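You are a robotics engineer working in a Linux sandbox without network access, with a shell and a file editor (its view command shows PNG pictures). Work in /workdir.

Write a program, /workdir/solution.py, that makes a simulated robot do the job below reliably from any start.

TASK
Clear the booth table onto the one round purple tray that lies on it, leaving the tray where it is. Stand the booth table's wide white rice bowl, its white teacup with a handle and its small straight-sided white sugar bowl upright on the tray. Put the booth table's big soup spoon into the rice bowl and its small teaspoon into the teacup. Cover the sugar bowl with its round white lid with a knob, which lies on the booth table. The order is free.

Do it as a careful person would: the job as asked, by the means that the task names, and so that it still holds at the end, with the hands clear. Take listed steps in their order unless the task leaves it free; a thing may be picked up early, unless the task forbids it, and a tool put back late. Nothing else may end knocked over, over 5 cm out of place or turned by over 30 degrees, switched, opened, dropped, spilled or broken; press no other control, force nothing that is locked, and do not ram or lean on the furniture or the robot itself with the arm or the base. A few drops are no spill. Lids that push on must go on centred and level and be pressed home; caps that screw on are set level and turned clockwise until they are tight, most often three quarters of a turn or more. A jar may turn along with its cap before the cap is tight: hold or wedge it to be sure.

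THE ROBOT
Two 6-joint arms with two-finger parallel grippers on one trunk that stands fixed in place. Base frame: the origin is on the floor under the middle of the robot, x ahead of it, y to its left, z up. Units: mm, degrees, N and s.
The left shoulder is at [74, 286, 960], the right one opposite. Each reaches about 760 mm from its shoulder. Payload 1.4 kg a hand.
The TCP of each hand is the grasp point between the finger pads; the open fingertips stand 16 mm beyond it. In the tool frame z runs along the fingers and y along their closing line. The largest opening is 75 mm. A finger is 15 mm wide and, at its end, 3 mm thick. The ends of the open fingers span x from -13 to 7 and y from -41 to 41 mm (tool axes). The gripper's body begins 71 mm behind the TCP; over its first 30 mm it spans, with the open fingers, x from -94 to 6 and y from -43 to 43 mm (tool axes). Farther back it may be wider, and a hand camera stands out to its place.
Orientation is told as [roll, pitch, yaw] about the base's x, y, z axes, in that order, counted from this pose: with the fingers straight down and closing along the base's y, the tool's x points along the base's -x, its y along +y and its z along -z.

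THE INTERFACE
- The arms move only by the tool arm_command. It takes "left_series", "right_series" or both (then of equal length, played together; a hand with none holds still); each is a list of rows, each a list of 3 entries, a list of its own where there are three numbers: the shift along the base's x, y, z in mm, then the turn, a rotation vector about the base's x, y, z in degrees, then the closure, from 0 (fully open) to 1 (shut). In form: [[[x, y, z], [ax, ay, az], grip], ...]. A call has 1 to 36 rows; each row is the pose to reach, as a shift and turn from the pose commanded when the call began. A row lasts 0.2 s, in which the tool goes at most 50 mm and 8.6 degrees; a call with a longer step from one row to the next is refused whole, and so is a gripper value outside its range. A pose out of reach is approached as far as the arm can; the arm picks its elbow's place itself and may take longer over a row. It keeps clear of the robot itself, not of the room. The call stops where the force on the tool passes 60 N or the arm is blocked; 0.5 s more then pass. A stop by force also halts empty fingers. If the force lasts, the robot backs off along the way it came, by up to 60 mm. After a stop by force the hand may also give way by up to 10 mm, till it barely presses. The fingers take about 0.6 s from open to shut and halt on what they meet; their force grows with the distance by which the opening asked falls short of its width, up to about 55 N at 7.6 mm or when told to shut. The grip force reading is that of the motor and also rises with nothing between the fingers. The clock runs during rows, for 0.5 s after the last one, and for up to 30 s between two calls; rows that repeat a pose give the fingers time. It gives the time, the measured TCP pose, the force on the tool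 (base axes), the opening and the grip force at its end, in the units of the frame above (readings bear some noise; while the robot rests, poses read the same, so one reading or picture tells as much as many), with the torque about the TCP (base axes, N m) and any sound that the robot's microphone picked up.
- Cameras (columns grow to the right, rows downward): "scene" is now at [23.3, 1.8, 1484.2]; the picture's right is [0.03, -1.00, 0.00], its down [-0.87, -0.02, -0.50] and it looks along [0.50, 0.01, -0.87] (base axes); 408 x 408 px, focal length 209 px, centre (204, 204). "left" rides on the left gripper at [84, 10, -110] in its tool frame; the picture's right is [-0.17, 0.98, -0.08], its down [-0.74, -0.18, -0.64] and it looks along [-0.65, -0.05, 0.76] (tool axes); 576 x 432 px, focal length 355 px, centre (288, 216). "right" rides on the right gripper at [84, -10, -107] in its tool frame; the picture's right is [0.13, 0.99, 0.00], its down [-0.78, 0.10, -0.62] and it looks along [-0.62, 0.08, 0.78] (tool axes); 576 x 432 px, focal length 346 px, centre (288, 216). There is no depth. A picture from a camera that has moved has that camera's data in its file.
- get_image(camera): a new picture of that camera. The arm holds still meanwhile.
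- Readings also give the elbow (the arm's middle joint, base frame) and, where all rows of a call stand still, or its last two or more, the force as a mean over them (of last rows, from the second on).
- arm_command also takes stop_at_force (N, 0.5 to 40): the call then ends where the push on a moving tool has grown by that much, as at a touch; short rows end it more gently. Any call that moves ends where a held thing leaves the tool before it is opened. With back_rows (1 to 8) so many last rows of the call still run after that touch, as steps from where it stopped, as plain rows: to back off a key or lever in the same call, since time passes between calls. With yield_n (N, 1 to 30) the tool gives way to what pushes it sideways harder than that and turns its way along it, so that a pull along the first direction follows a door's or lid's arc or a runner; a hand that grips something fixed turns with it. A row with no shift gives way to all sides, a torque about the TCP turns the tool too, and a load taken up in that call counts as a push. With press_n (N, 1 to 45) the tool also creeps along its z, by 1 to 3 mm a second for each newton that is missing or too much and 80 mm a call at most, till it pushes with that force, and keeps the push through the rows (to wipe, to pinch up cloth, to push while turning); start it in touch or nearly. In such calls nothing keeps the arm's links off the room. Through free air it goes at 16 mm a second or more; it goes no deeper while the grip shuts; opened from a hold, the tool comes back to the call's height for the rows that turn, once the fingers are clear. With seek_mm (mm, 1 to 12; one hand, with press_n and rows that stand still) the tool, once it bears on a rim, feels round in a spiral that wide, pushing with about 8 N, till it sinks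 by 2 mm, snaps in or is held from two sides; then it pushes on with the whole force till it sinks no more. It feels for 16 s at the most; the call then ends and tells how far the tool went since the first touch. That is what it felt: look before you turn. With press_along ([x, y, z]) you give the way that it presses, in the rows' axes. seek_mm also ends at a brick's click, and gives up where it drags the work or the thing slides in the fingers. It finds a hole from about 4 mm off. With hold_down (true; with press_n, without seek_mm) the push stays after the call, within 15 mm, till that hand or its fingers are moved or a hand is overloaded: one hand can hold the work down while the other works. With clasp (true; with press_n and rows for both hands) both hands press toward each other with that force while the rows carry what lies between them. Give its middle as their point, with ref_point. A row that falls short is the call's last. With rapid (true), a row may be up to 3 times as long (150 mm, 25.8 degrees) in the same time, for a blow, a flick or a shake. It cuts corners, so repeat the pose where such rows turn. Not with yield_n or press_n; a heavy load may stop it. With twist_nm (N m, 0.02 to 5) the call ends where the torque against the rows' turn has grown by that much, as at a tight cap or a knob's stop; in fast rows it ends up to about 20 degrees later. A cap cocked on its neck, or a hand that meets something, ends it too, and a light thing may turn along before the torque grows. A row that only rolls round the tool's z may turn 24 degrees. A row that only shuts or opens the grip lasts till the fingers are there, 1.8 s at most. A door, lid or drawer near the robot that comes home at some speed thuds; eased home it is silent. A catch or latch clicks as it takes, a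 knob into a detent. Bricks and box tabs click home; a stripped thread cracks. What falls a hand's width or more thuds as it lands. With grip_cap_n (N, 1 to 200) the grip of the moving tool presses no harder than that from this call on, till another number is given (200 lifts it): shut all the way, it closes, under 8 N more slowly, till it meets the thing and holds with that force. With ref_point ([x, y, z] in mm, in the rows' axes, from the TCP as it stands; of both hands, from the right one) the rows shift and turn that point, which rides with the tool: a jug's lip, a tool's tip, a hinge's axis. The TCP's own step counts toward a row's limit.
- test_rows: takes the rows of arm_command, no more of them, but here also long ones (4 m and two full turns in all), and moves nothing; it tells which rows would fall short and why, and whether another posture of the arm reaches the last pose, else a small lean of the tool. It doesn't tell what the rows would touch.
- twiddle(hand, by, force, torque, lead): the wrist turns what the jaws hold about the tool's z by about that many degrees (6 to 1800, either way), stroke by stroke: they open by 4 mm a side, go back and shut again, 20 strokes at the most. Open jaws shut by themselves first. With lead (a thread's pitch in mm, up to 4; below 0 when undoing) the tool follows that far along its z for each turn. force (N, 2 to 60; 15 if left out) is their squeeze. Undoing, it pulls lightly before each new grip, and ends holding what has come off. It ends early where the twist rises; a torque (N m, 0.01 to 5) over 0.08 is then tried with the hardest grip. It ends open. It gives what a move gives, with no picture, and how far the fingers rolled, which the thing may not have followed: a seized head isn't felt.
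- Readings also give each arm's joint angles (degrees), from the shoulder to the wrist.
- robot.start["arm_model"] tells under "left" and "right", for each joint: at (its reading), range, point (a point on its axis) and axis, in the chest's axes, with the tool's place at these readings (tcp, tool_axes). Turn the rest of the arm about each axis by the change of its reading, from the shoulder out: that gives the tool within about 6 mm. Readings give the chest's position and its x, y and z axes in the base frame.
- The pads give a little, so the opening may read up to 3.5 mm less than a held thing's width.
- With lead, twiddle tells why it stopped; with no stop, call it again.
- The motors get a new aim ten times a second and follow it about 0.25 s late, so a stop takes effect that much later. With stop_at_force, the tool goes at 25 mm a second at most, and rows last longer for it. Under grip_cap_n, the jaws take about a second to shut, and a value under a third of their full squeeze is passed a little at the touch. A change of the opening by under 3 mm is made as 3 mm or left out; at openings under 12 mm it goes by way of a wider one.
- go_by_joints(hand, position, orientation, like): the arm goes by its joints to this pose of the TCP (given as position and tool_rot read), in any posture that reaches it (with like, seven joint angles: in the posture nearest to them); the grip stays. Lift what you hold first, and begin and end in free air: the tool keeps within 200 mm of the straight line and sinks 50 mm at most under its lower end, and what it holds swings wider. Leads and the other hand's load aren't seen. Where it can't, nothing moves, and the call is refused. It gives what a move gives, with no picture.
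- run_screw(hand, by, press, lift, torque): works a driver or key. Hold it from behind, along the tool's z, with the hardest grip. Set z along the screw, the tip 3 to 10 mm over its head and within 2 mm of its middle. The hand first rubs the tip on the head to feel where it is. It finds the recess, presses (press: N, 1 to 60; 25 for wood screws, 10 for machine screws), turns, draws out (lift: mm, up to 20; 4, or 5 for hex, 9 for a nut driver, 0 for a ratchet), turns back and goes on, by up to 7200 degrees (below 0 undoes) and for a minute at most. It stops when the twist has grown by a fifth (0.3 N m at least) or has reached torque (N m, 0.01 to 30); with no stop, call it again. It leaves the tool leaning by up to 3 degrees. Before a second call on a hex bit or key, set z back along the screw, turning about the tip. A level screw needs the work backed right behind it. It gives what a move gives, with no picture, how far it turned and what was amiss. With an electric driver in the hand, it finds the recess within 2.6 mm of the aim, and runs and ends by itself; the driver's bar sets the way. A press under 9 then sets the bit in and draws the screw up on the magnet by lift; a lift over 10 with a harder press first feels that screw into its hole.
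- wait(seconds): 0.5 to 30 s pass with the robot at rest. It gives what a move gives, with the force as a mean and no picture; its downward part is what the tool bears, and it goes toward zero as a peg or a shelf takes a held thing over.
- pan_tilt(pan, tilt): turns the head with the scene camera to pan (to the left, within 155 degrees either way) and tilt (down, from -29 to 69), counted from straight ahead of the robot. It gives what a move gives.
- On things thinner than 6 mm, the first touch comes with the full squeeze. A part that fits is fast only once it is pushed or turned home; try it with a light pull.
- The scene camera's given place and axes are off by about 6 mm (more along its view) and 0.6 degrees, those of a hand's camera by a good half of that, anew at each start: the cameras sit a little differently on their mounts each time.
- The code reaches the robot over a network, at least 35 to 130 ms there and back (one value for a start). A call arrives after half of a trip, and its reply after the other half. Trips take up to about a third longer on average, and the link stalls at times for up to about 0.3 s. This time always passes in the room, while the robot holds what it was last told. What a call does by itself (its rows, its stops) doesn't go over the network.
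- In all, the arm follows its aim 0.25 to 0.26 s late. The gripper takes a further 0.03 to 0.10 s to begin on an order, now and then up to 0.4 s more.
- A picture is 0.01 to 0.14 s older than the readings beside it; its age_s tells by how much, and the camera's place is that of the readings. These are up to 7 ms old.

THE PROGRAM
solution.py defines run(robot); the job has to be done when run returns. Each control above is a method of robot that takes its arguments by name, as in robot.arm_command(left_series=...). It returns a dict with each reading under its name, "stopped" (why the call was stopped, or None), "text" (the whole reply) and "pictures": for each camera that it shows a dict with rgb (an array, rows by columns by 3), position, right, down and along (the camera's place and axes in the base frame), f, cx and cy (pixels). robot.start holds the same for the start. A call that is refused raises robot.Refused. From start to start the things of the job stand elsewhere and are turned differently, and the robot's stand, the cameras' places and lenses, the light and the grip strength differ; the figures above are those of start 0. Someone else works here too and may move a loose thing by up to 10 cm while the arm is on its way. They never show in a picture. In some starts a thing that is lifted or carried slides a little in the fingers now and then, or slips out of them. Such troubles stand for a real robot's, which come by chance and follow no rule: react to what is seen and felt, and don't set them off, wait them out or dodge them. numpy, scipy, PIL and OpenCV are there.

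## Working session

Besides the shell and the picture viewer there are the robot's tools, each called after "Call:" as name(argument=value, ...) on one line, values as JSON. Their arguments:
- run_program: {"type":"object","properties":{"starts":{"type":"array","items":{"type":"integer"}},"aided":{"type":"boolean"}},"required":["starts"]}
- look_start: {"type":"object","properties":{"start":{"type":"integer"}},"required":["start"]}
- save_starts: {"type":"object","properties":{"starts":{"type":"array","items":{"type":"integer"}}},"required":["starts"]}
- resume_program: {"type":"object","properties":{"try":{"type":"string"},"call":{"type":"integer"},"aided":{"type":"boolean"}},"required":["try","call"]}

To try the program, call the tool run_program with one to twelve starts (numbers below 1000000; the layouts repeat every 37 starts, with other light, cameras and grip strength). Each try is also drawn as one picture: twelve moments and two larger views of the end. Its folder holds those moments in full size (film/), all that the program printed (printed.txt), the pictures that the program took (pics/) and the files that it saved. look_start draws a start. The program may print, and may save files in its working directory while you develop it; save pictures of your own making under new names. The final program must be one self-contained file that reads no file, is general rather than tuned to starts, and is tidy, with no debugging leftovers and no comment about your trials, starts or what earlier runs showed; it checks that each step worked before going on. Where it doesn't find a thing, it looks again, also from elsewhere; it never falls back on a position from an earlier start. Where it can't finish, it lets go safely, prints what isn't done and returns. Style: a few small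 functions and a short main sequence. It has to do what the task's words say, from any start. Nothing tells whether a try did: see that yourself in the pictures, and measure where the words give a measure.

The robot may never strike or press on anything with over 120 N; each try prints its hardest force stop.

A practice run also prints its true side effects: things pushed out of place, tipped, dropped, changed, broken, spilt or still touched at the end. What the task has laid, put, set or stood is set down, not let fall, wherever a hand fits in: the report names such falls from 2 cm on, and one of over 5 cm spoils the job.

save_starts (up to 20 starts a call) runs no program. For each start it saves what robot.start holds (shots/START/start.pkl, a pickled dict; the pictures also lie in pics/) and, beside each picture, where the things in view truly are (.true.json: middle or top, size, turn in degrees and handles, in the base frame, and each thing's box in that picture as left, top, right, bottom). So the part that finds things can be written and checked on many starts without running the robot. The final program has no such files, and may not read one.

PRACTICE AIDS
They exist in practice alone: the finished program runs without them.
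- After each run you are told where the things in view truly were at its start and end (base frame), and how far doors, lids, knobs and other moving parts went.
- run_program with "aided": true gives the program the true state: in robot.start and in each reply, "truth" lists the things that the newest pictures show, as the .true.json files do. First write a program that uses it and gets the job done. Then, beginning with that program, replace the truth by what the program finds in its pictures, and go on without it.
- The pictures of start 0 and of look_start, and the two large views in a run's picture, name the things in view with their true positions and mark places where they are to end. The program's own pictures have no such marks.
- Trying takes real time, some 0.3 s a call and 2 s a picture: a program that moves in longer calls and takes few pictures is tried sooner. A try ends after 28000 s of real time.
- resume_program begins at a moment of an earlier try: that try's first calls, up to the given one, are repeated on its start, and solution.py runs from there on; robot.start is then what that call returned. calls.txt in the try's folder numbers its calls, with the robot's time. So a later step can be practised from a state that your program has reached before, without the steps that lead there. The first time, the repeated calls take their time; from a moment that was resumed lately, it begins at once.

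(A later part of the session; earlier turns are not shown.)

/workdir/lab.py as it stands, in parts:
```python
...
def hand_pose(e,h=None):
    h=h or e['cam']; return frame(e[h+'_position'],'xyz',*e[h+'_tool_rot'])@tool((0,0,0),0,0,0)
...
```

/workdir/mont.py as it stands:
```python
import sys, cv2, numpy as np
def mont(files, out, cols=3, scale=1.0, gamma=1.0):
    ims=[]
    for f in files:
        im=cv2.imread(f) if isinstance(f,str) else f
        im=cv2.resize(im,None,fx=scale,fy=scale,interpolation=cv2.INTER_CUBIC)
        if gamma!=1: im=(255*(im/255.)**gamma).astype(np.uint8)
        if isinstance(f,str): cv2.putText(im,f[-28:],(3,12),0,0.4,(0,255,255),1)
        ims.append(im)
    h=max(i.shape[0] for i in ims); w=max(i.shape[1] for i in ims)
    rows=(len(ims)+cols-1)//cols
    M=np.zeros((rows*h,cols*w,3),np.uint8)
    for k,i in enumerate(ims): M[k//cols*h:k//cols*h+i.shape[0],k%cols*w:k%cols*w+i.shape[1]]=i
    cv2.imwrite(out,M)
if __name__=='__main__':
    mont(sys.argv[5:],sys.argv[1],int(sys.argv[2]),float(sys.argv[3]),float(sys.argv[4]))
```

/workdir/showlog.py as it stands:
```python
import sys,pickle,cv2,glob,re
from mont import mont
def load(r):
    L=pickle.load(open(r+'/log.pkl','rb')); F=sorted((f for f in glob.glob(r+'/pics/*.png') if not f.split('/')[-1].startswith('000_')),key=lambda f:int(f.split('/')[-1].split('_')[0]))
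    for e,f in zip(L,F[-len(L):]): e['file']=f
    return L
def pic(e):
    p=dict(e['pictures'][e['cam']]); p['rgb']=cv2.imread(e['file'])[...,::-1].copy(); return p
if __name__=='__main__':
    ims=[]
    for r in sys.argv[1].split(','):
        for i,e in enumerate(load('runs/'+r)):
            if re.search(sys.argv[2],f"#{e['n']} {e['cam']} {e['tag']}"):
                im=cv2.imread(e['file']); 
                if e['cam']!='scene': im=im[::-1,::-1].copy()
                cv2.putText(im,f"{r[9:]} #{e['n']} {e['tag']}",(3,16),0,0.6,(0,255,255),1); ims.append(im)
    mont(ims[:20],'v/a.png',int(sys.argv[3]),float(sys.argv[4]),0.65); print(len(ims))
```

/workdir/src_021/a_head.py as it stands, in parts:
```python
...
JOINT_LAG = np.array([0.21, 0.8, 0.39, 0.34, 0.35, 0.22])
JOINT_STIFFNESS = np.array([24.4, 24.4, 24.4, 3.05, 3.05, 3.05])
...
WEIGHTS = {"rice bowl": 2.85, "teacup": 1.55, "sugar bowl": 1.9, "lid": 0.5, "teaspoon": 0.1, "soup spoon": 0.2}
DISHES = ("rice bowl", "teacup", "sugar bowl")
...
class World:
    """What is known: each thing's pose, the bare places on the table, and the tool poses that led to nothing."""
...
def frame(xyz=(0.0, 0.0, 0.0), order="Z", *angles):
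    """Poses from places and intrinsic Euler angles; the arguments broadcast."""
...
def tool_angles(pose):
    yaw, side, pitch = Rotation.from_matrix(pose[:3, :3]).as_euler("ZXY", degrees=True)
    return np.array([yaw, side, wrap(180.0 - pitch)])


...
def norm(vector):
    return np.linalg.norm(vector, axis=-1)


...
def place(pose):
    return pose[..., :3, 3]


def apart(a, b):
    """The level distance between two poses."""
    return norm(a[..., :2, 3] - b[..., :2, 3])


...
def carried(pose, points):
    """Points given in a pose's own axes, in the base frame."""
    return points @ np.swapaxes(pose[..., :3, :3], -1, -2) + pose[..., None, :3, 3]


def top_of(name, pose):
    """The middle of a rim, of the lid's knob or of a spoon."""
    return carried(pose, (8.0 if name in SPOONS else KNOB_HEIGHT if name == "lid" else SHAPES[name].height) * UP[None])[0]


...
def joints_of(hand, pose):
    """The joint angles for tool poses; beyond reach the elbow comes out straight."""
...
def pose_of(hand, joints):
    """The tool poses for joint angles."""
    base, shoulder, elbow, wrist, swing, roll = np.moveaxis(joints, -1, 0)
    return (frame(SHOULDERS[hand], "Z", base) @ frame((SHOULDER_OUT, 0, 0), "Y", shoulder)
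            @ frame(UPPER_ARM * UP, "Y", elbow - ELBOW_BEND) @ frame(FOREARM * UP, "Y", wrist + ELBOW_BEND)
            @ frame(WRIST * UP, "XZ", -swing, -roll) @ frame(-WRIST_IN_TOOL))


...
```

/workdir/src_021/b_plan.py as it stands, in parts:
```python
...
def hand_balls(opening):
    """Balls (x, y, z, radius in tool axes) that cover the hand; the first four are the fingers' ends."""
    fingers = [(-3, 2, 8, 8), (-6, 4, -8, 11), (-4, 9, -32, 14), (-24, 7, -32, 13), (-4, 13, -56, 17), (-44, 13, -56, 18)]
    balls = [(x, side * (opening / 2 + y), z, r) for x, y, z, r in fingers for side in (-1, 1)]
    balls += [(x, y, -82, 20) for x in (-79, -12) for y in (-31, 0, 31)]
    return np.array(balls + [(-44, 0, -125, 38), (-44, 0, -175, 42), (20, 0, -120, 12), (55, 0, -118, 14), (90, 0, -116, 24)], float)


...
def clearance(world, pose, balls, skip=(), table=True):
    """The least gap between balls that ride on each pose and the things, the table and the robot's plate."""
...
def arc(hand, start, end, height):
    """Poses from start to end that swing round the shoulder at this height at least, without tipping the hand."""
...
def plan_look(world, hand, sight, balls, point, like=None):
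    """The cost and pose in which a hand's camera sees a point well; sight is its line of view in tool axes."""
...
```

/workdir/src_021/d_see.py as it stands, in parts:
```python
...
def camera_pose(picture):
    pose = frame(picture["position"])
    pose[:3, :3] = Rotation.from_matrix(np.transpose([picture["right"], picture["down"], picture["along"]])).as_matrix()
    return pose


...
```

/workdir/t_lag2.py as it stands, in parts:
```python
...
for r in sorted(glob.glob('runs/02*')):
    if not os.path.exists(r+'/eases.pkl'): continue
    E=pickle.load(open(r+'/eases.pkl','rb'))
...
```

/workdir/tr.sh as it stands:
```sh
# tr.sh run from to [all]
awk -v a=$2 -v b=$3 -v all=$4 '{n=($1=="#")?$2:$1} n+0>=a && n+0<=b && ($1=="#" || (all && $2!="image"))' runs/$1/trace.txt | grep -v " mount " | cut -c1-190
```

View /workdir/v/a.png

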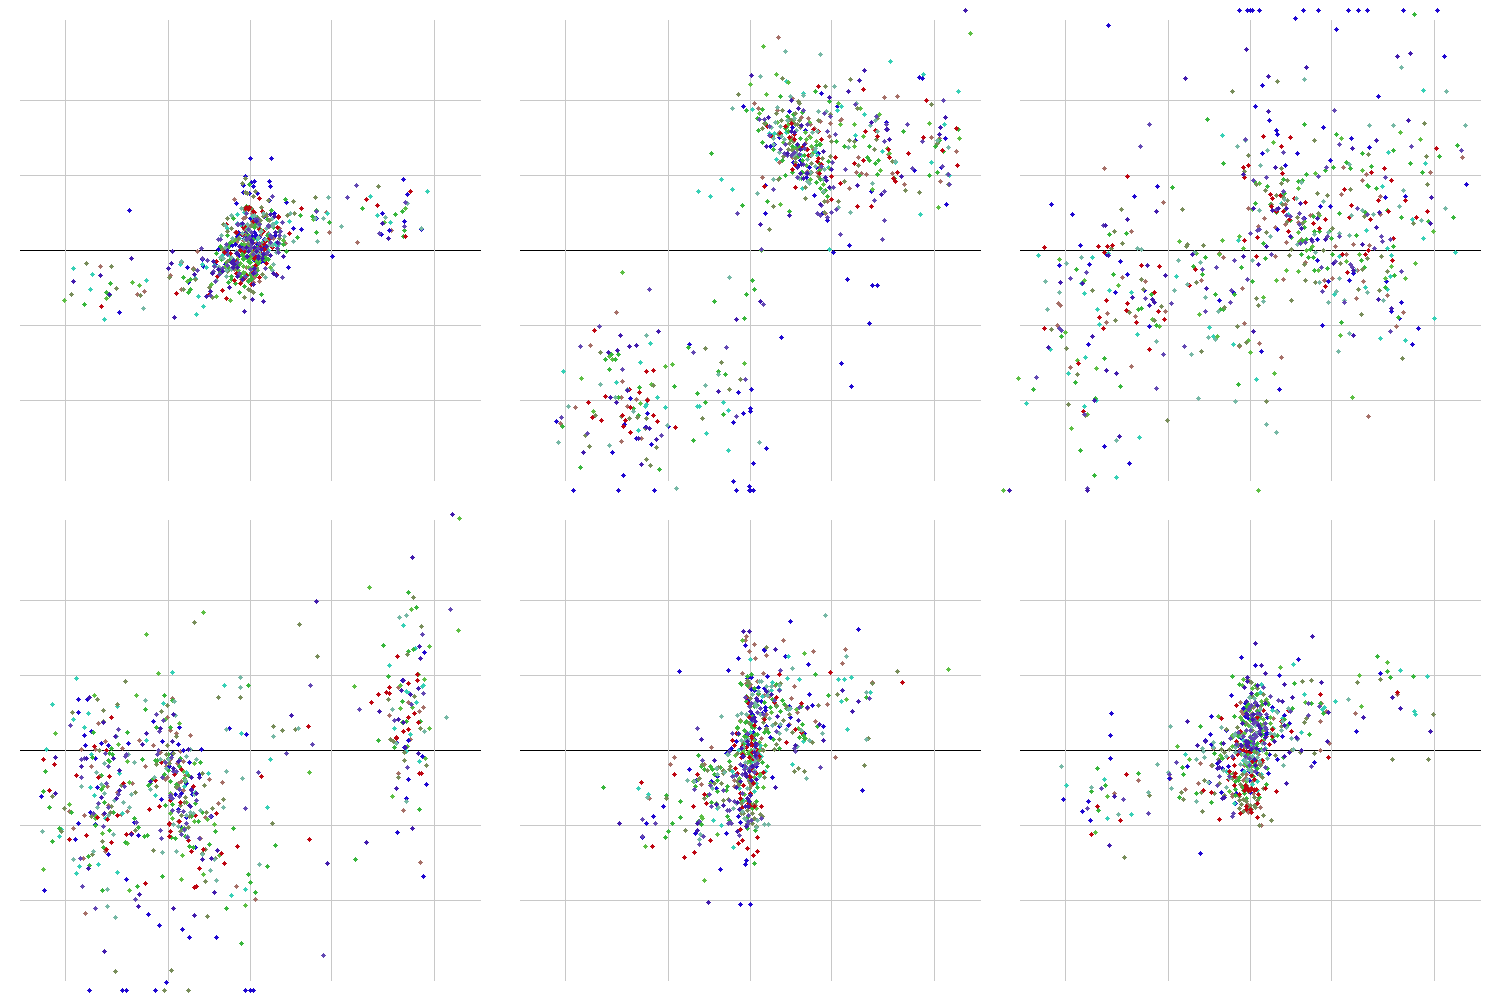

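```bash
cd /workdir && cat > t_lag3.py <<'E'
from lab import *
from scipy.optimize import least_squares
np.set_printoptions(precision=2,floatmode='fixed',sign=' ')
D=[]
for r in sorted(glob.glob('runs/'+(sys.argv[1:] or ['02*'])[0])):
    if not os.path.exists(r+'/eases.pkl'): continue
    E=pickle.load(open(r+'/eases.pkl','rb'))
    for k,(n,h,l,p0,a0,t,a1,p1) in enumerate(E):
        if l in DISHES: continue
        nxt=[e for e in E[k:k+14] if e[0]-n<16 and e[2]==l and apart(e[7],p1)<30]
        if p1[2,3]<min(e[7][2,3] for e in nxt)+3 and ((p1-t)[2,3]>2 or len(nxt)>1) or (l=='lid' and abs((p1-p0)[2,3])<7): continue
        J=joints_of(h,np.array([p0,a0,a1,p1,t]))
        if min(J[:,2])<28: continue
        P=place(pose_of(h,J[3]+0.01*np.eye(7,6))); Jac=(P[:6]-P[6])/0.01; R=frame((0,0,0),'Z',J[3,0])[:3,:3]
        D.append((J,WEIGHTS.get(l,0),Jac@R,place(p1-t)@R,place(t-p0)@R))
J,W,Jac,err,want=(np.array([d[k] for d in D]) for k in range(5))
cats={'up':want[:,2]>10,'down big':(want[:,2]<-8)&(norm(want[:,:2])<12),'diag':(want[:,2]<-8)&(norm(want[:,:2])>12),'small':abs(want[:,2])<8}
def rep(e):
    for c,m in cats.items():
        for nm,mm in (('near',J[:,3,2]>80),('far',J[:,3,2]<=80)): print('  %-8s %-4s %3d'%(c,nm,(m&mm).sum()),np.median(e[m&mm],0),e[m&mm].std(0))
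rep(err)
def res(x):
    lag=x[:6]; eq=J[:,2]-(W[:,None]+x[6])*Jac[:,:,2]/JOINT_STIFFNESS-np.r_[0,x[7:10],0,0]
    lag=lag*(1+np.r_[0,x[10:12],0,0,0]*(-Jac[:,:,2]/np.r_[1,9,6,1,1,1]-1))
    return np.einsum('nj,njk->nk',J[:,3]-np.clip(J[:,0],eq-lag,eq+lag),Jac)
x=np.r_[JOINT_LAG,0.23,0,0,0,0,0]
for free in (range(0),range(7),range(10),range(12)):
    free=list(free)
    def f(y): z=x.copy(); z[free]=y; return res(z).ravel()
    if free: x[free]=least_squares(f,x[free],loss='soft_l1',f_scale=0.7).x
    print(x,np.abs(res(x)).mean(0))
rep(res(x))
E
python3 t_lag3.py
```

```text
  up       near  39 [ 0.09  0.12  0.20] [ 1.05  0.66  1.25]
  up       far   85 [ 0.11  0.03 -0.82] [ 1.07  0.78  1.77]
  down big near  55 [-0.53 -0.08 -0.98] [ 1.12  0.65  1.29]
  down big far   95 [-0.26 -0.02 -0.46] [ 1.16  0.82  3.14]
  diag     near  31 [-0.27 -0.00 -1.03] [ 1.42  0.82  1.32]
  diag     far   30 [ 0.66  0.04  0.21] [ 1.37  0.74  1.36]
  small    near  90 [-0.56 -0.14 -1.10] [ 1.59  0.58  1.06]
  small    far  142 [-0.03 -0.02 -0.25] [ 1.19  0.61  1.82]
[ 0.21  0.80  0.39  0.34  0.35  0.22  0.23  0.00  0.00  0.00  0.00  0.00] [ 0.97  0.63  1.45]
[ 0.18  0.78  0.31  0.26  0.31  0.33  0.27  0.00  0.00  0.00  0.00  0.00] [ 0.96  0.62  1.37]
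[ 0.18  0.80  0.31  0.24  0.32  0.35  0.09 -0.10 -0.10  0.03  0.00  0.00] [ 0.92  0.62  1.30]
[ 0.18  0.80  0.32  0.24  0.32  0.33  0.17 -0.07 -0.03 -0.02  0.42 -0.12] [ 0.88  0.62  1.21]
  up       near  39 [ 0.22  0.01 -0.23] [ 1.02  0.61  0.97]
  up       far   85 [ 0.36  0.05 -0.56] [ 1.06  0.78  1.87]
  down big near  55 [-0.01  0.03  0.25] [ 0.86  0.75  1.18]
  down big far   95 [-0.20  0.04  0.07] [ 1.09  0.97  3.34]
  diag     near  31 [-0.07  0.11 -0.17] [ 1.35  0.83  1.17]
  diag     far   30 [ 0.34  0.05  0.19] [ 1.40  0.82  1.12]
  small    near  90 [ 0.01 -0.18 -0.11] [ 1.41  0.72  0.90]
  small    far  142 [-0.04  0.02  0.23] [ 1.11  0.81  1.76]
```

```bash
cd /workdir && bash tr.sh 021_start9 164 194 | cut -c1-150;  bash tr.sh 021_start20 196 213 1 | cut -c1-150; cat > t_way.py <<'E'
from lab import *
w=World({'tray':frame((648,548,755)),'teacup':frame((537,513,759),'Z',29),'sugar bowl':frame((567,637,759)),'rice bowl':frame((668,437,759)),'lid':frame((567,637,817)),'teaspoon':frame((555,495,830),'ZY',134,52)})
E=pickle.load(open('runs/021_start9/eases.pkl','rb')); aim=[e for e in E if e[0]==197][0][6]
d=pickle.load(open('shots/9/start.pkl','rb')); mount=np.linalg.inv(hand_pose(d,'left'))@camera_pose(d['pictures']['left'])
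sight=carried(mount,np.array([(0,0,0),(0,-65,283)])); b=hand_balls(75)
c,T=plan_look(w,'left',sight,b,(top_of('teacup',w.poses['teacup'])+place(w.poses['teaspoon']))/2); print(c,place(T),tool_angles(T),tool_angles(aim),joints_of('left',aim))
for h in (890,930,980,1050):
    p=arc('left',aim,T,h); print(h,clearance(w,p,b)[::3].round()); print(place(p)[:14:3].round())
E
python3 t_way.py
```

```text
# 164    head error [ -7.2 -10.9   6.8]
#   164 survey teacup 0.79 [544.1 527.3 787.2] yaw 0 tilt [0. 0.] ([549.0, 519.0, 790.0], 29.0, 0, [759.0, 821.0])
#   164 survey rice bowl 0.64 [679.8 448.7 786.2] yaw 0 tilt [0. 0.] ([668.0, 437.0, 789.0], 108.0, 0, [759.0, 819.0])
#   166 observe teaspoon 0.64 [261.7 572.7 764.6] yaw 103 tilt [1.4 0.4] ([263.0, 569.0, 762.0], 103.0, 0, [755.0, 769.0])
# 166 MOVE teaspoon left 0.1  [102.8   0.   10. ] [135.   0. -42.]
#   168 observe teaspoon 0.58 [255.8 568.  761.3] yaw 103 tilt [1.7 0.4] ([263.0, 569.0, 762.0], 103.0, 0, [755.0, 769.0])
#   170 observe teaspoon 0.49 [260.1 569.5 762.4] yaw 104 tilt [2.9 0.7] ([263.0, 569.0, 762.0], 103.0, 0, [755.0, 769.0])
# 176    touch [ 0.2 -1.7  2.2]
#   177 gripped 6.8 teaspoon 0.00 [256.5 567.6 762.3] yaw 103 tilt [-0.3  0.8] ([258.0, 568.0, 762.0], 102.0, 2, [755.0, 770.0])
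#   180 observe teacup 0.76 [536.5 510.7 790.7] yaw 30 tilt [-2.2  0.8] ([549.0, 519.0, 790.0], 29.0, 0, [759.0, 821.0])
#   181 goal teaspoon 0.00 [555.9 492.9 831.1] yaw 135 tilt [-36.8 -36.8] ([551.0, 498.0, 903.0], 133.0, 51, [844.0, 963.0])
#   194 down False teaspoon 0.00 [557.8 492.6 816.6] yaw 134 tilt [-37.1 -37.3] ([556.0, 496.0, 820.0], 134.0, 51, [761.0, 879.0])
#   196 observe teacup 0.75 [ 564.  -614.   767.6] yaw -120 tilt [ 0.9 -1.4] ([565.0, -626.0, 777.0], -105.0, 0, [746.0, 808.0])
197 441.9 r 7 [ -21.9 -101.5  -53.7] [539.9, -645.1, 915.5] [-25.5, 42.4, 66.9] F [-0.3, 1.8, 1.5] w 7.7 57.4 
#   197 goal teaspoon 0.00 [ 549.4 -637.5  807.9] yaw 60 tilt [-57.4  -6.3] ([549.0, -629.0, 887.0], 63.0, 59, [822.0, 952.0])
198 443.5 r 5 [ -2.8  -2.2 -21.1] [537.6, -648.0, 893.2] [-24.6, 43.0, 67.2] F [-2.9, 1.9, 1.0] w 7.7 56.4 
199 445.1 r 5 [  0.2   1.2 -25.1] [537.9, -648.5, 870.5] [-24.9, 43.0, 67.0] F [0.7, 0.5, 2.3] w 7.7 56.7 
200 446.5 r 4 [  0.9   1.6 -14. ] [538.6, -647.7, 856.0] [-24.7, 43.0, 67.1] F [1.2, 0.4, 1.2] w 7.7 56.7 
201 447.7 r 3 [-0.8 -1.  -4. ] [538.1, -648.1, 852.4] [-24.9, 43.0, 67.0] F [0.1, 0.2, 1.7] w 7.7 57.1 
202 448.9 r 3 [ 0.3  0.5 -4. ] [538.6, -647.6, 848.1] [-24.8, 43.0, 67.1] F [-0.7, 0.3, 1.3] w 7.7 56.9 
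203 450.1 r 3 [-0.7 -0.8 -4. ] [537.4, -648.3, 844.1] [-24.8, 43.0, 66.9] F [0.4, 0.0, 1.7] w 7.7 57.1 
204 451.4 r 3 [ 0.9  1.1 -4. ] [537.8, -647.4, 839.0] [-24.7, 43.1, 67.1] F [-3.3, 1.4, 2.6] w 7.7 57.0 
205 452.6 r 3 [-0.6 -1.3 -3.6] [538.5, -648.8, 838.9] [-25.3, 43.1, 66.6] F [-0.2, 1.6, 3.4] w 7.7 57.1 
206 453.8 r 3 [ 0.3  1.2 -4.5] [540.3, -648.9, 838.6] [-26.4, 43.2, 65.8] F [-2.9, 1.2, 2.7] w 7.7 56.7 
#   207 down True teaspoon 0.00 [ 552.4 -638.5  806.4] yaw 59 tilt [-58.   -6.9] ([550.0, -634.0, 811.0], 61.0, 60, [745.0, 876.0])
208 455.3 r 4 [ 5.1 -1.1 12.6] [540.5, -648.7, 838.9] [-26.7, 43.1, 65.4] F [-3.2, 0.5, 1.0] w 7.7 57.3 
209 456.7 r 3 [0. 0. 0.] [540.4, -648.9, 839.0] [-26.7, 43.1, 65.4] F [-0.7, 1.6, -0.2] w 23.7 0.0 
210 458.9 r 8 [-6.7 31.  33.4] [534.4, -619.8, 863.9] [-26.5, 43.1, 65.7] F [5.8, -3.1, -1.9] w 23.7 0.0 
# 210 Trouble: no clear way for the right hand
211 460.2 r 3 [ 0.6 -1.9 -8.2] [533.4, -620.6, 864.0] [-26.3, 43.1, 65.7] F [6.7, -2.7, -2.0] w 74.9 0.0 
212 461.4 r 3 [0. 0. 0.] [533.9, -619.9, 863.6] [-26.3, 43.1, 65.7] F [2.7, -0.6, -0.5] w 74.9 0.0 
213 463.5 r 7 [ 1.9 -0.7 40.2] [534.2, -619.4, 891.0] [-26.2, 43.1, 65.9] F [0.1, -0.6, -1.8] w 74.9 0.0 
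0.008299307714290993 [539.6 479.4 982.2] [-90.  10. -30.] [135.   -1.7 -43.4] [ 38.6  54.8  62.2  55.2 -42.9  98.8]
890 [ 28.  28.  28.  31.  22.  87.  63. -26. -29. -34. -34. -27. -25. -15.  72. 108. 119.  72.  71.  73.  73.  73.]
[[549. 505. 891.]
 [549. 505. 891.]
 [549. 505. 891.]
 [549. 504. 892.]
 [504. 484. 898.]]
930 [ 28.  35.  43.  49.  61. 107.  65. -22. -22. -29. -24. -23. -25. -25. -13. 112. 129.  76.  72.  73.  73.  73.]
[[549. 505. 891.]
 [549. 505. 907.]
 [549. 505. 924.]
 [549. 504. 931.]
 [475. 472. 934.]]
980 [ 28.  46.  70.  82. 127. 109.  -3.  -6. -19.  -8. -30. -22. -23. -23.  -4. 118. 142.  81.  73.  73.  73.  73.]
[[549. 505. 891.]
 [549. 505. 929.]
 [549. 505. 967.]
 [542. 501. 980.]
 [424. 451. 980.]]
1050 [ 28.  64. 124. 159. 167.   3.   8.   7.  -5.  -4. -20. -12. -13. -17.   1.   8. 164. 168. 144. 131. 102.  73.]
[[ 549.  505.  891.]
 [ 549.  505.  959.]
 [ 535.  499. 1027.]
 [ 464.  471. 1050.]
 [ 439.  476. 1039.]]
```

```bash
cd /workdir && bash tr.sh 021_start15 67 80 | cut -c1-150;  bash tr.sh 021_start20 228 233 1 | cut -c1-150; for r in 021_start9:119:126 021_start9:314:322 021_start15:231:234 021_start20:306:316; do IFS=: read a b c <<<$r; bash tr.sh $a $b $c | grep observe | cut -c1-150; done; grep -h "left the tool" runs/01[2-8]*/trace.txt | cut -c1-150; python3 -c "
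import pickle; d=pickle.load(open('shots/0/start.pkl','rb')); print(d['arm_model']['left'])"
```

```text
# 69    head error [-17.9  11.5  26.4]
#   69 survey sugar bowl 0.75 [ 465.9 -681.   777.5] yaw 0 tilt [0. 0.] ([455.0, -661.0, 787.0], -20.0, 0, [755.0, 820.0])
#   69 survey teacup 0.72 [ 412.8 -321.8  776. ] yaw 0 tilt [0. 0.] ([409.0, -307.0, 782.0], 76.0, 0, [751.0, 813.0])
#   69 survey rice bowl 0.63 [ 321.  -668.8  775. ] yaw 0 tilt [0. 0.] ([317.0, -649.0, 781.0], 19.0, 0, [751.0, 811.0])
# 69 MOVE rice bowl right 0.2  [-150.1   11.    10. ] [-120.   11.   10.]
#   71 observe tray 0.47 [ 560.9 -735.5  774.6] yaw 0 tilt [-2.2 -0.9] ([557.0, -728.0, 765.0], -9.0, 0, [751.0, 779.0])
#   73 observe rice bowl 0.74 [ 316.  -660.4  789.1] yaw -0 tilt [-0.9 -0.7] ([317.0, -649.0, 781.0], 19.0, 0, [751.0, 811.0])
#   75 observe rice bowl 0.69 [ 316.4 -658.1  788.2] yaw -0 tilt [-2.   0.9] ([317.0, -649.0, 781.0], 19.0, 0, [751.0, 811.0])
#   77 observe rice bowl 0.66 [ 313.2 -659.1  786.5] yaw -0 tilt [-2.3  0.4] ([317.0, -649.0, 781.0], 19.0, 0, [751.0, 811.0])
#   80 gripped 10.5 rice bowl 0.00 [ 312.4 -657.5  782.7] yaw -0 tilt [0.2 0.1] ([317.0, -649.0, 781.0], 19.0, 0, [751.0, 811.0])
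229 535.7 l 8 [222.6 117.    5.1] [367.2, -56.0, 1017.0] [0.4, 30.6, -164.9] F [-0.2, -0.3, 1.3] w 74.9 0.0 
231 538.3 l 13 [-409.2 -249.6  -28.3] [153.6, -250.4, 1002.3] [21.6, 29.2, 177.8] F [1.0, 8.8, -2.7] w 74.9 0.1 ['left hand out of reach, approached a
# 232    stayed [-0.3 -0.3  0.3]
233 545.6 l 29 [242.  706.2  77.7] [397.2, 454.1, 1078.2] [0.1, -29.3, 24.1] F [5.8, 2.7, 4.9] w 74.9 0.0 
#   126 observe lid 0.32 [849.5 258.9 771. ] yaw -0 tilt [ 2.  -2.1] ([647.0, 244.0, 773.0], 89.0, 0, [755.0, 791.0])
#   321 observe soup spoon 0.62 [367.3 230.3 772.4] yaw 167 tilt [0.5 2.3] ([364.0, 230.0, 765.0], 166.0, 13, [750.0, 779.0])
#   233 observe teaspoon 0.52 [ 371.3 -139.5  760.3] yaw -43 tilt [0. 0.] ([376.0, -147.0, 758.0], -42.0, 18, [746.0, 770.0])
#   315 observe soup spoon 0.54 [ 514.6 -259.4  752.9] yaw -94 tilt [-1.   0.1] ([518.0, -263.0, 751.0], -92.0, 13, [736.0, 766.0])
173 356.3 l 36 [-65.7 -85.1  97.7] [561.7, 192.9, 848.2] [-0.9, 13.7, -107.2] F [-3.0, -0.3, -0.4] w 0.0 38.5 ['stopped in row 6 (left hand): the held
# 173 Trouble: the left arm stopped: stopped in row 6 (left hand): the held thing left the tool; the commanded pose is now the measured one
17 46.3 r 8 [ 6.7  1.3 45.7] [501.6, -127.5, 854.1] [13.5, -40.7, 21.0] F [0.0, 0.6, -0.3] w 0.0 41.9 ['stopped in row 8 (right hand): the held thing 
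# 17 Trouble: the right arm stopped: stopped in row 8 (right hand): the held thing left the tool; the commanded pose is now the measured one
{'at': [44.09, 17.21, 0.0, 79.3, 83.14, 89.64, 43.96], 'range': [[-148.0, 173.0], [-88.0, 118.0], [0.0, 0.0], [2.0, 175.0], [-88.0, 88.0], [2.0, 178.0], [-118.0, 118.0]], 'point': [[60.0, 300.0, -40.9], [74.3, 286.1, 0.0], [74.3, 286.1, 0.0], [130.4, 231.7, 252.2], [310.1, 57.6, 284.0], [338.9, 29.8, 210.3], [310.5, 57.0, 174.7]], 'axis': [[0.0, 0.0, -1.0], [0.6958, 0.7182, 0.0], [0.0, 0.0, 0.0], [0.6958, 0.7182, 0.0], [0.6958, 0.7182, 0.0], [0.7182, -0.6958, 0.0061], [-0.0001, 0.0087, 1.0]], 'slides': [False, False, False, False, False, False, False], 'tcp': [266.5, 56.0, 43.7], 'tool_axes': [[-1.0, 0.0023, -0.0001], [0.0023, 1.0, -0.0087], [0.0001, -0.0087, -1.0]]}
```

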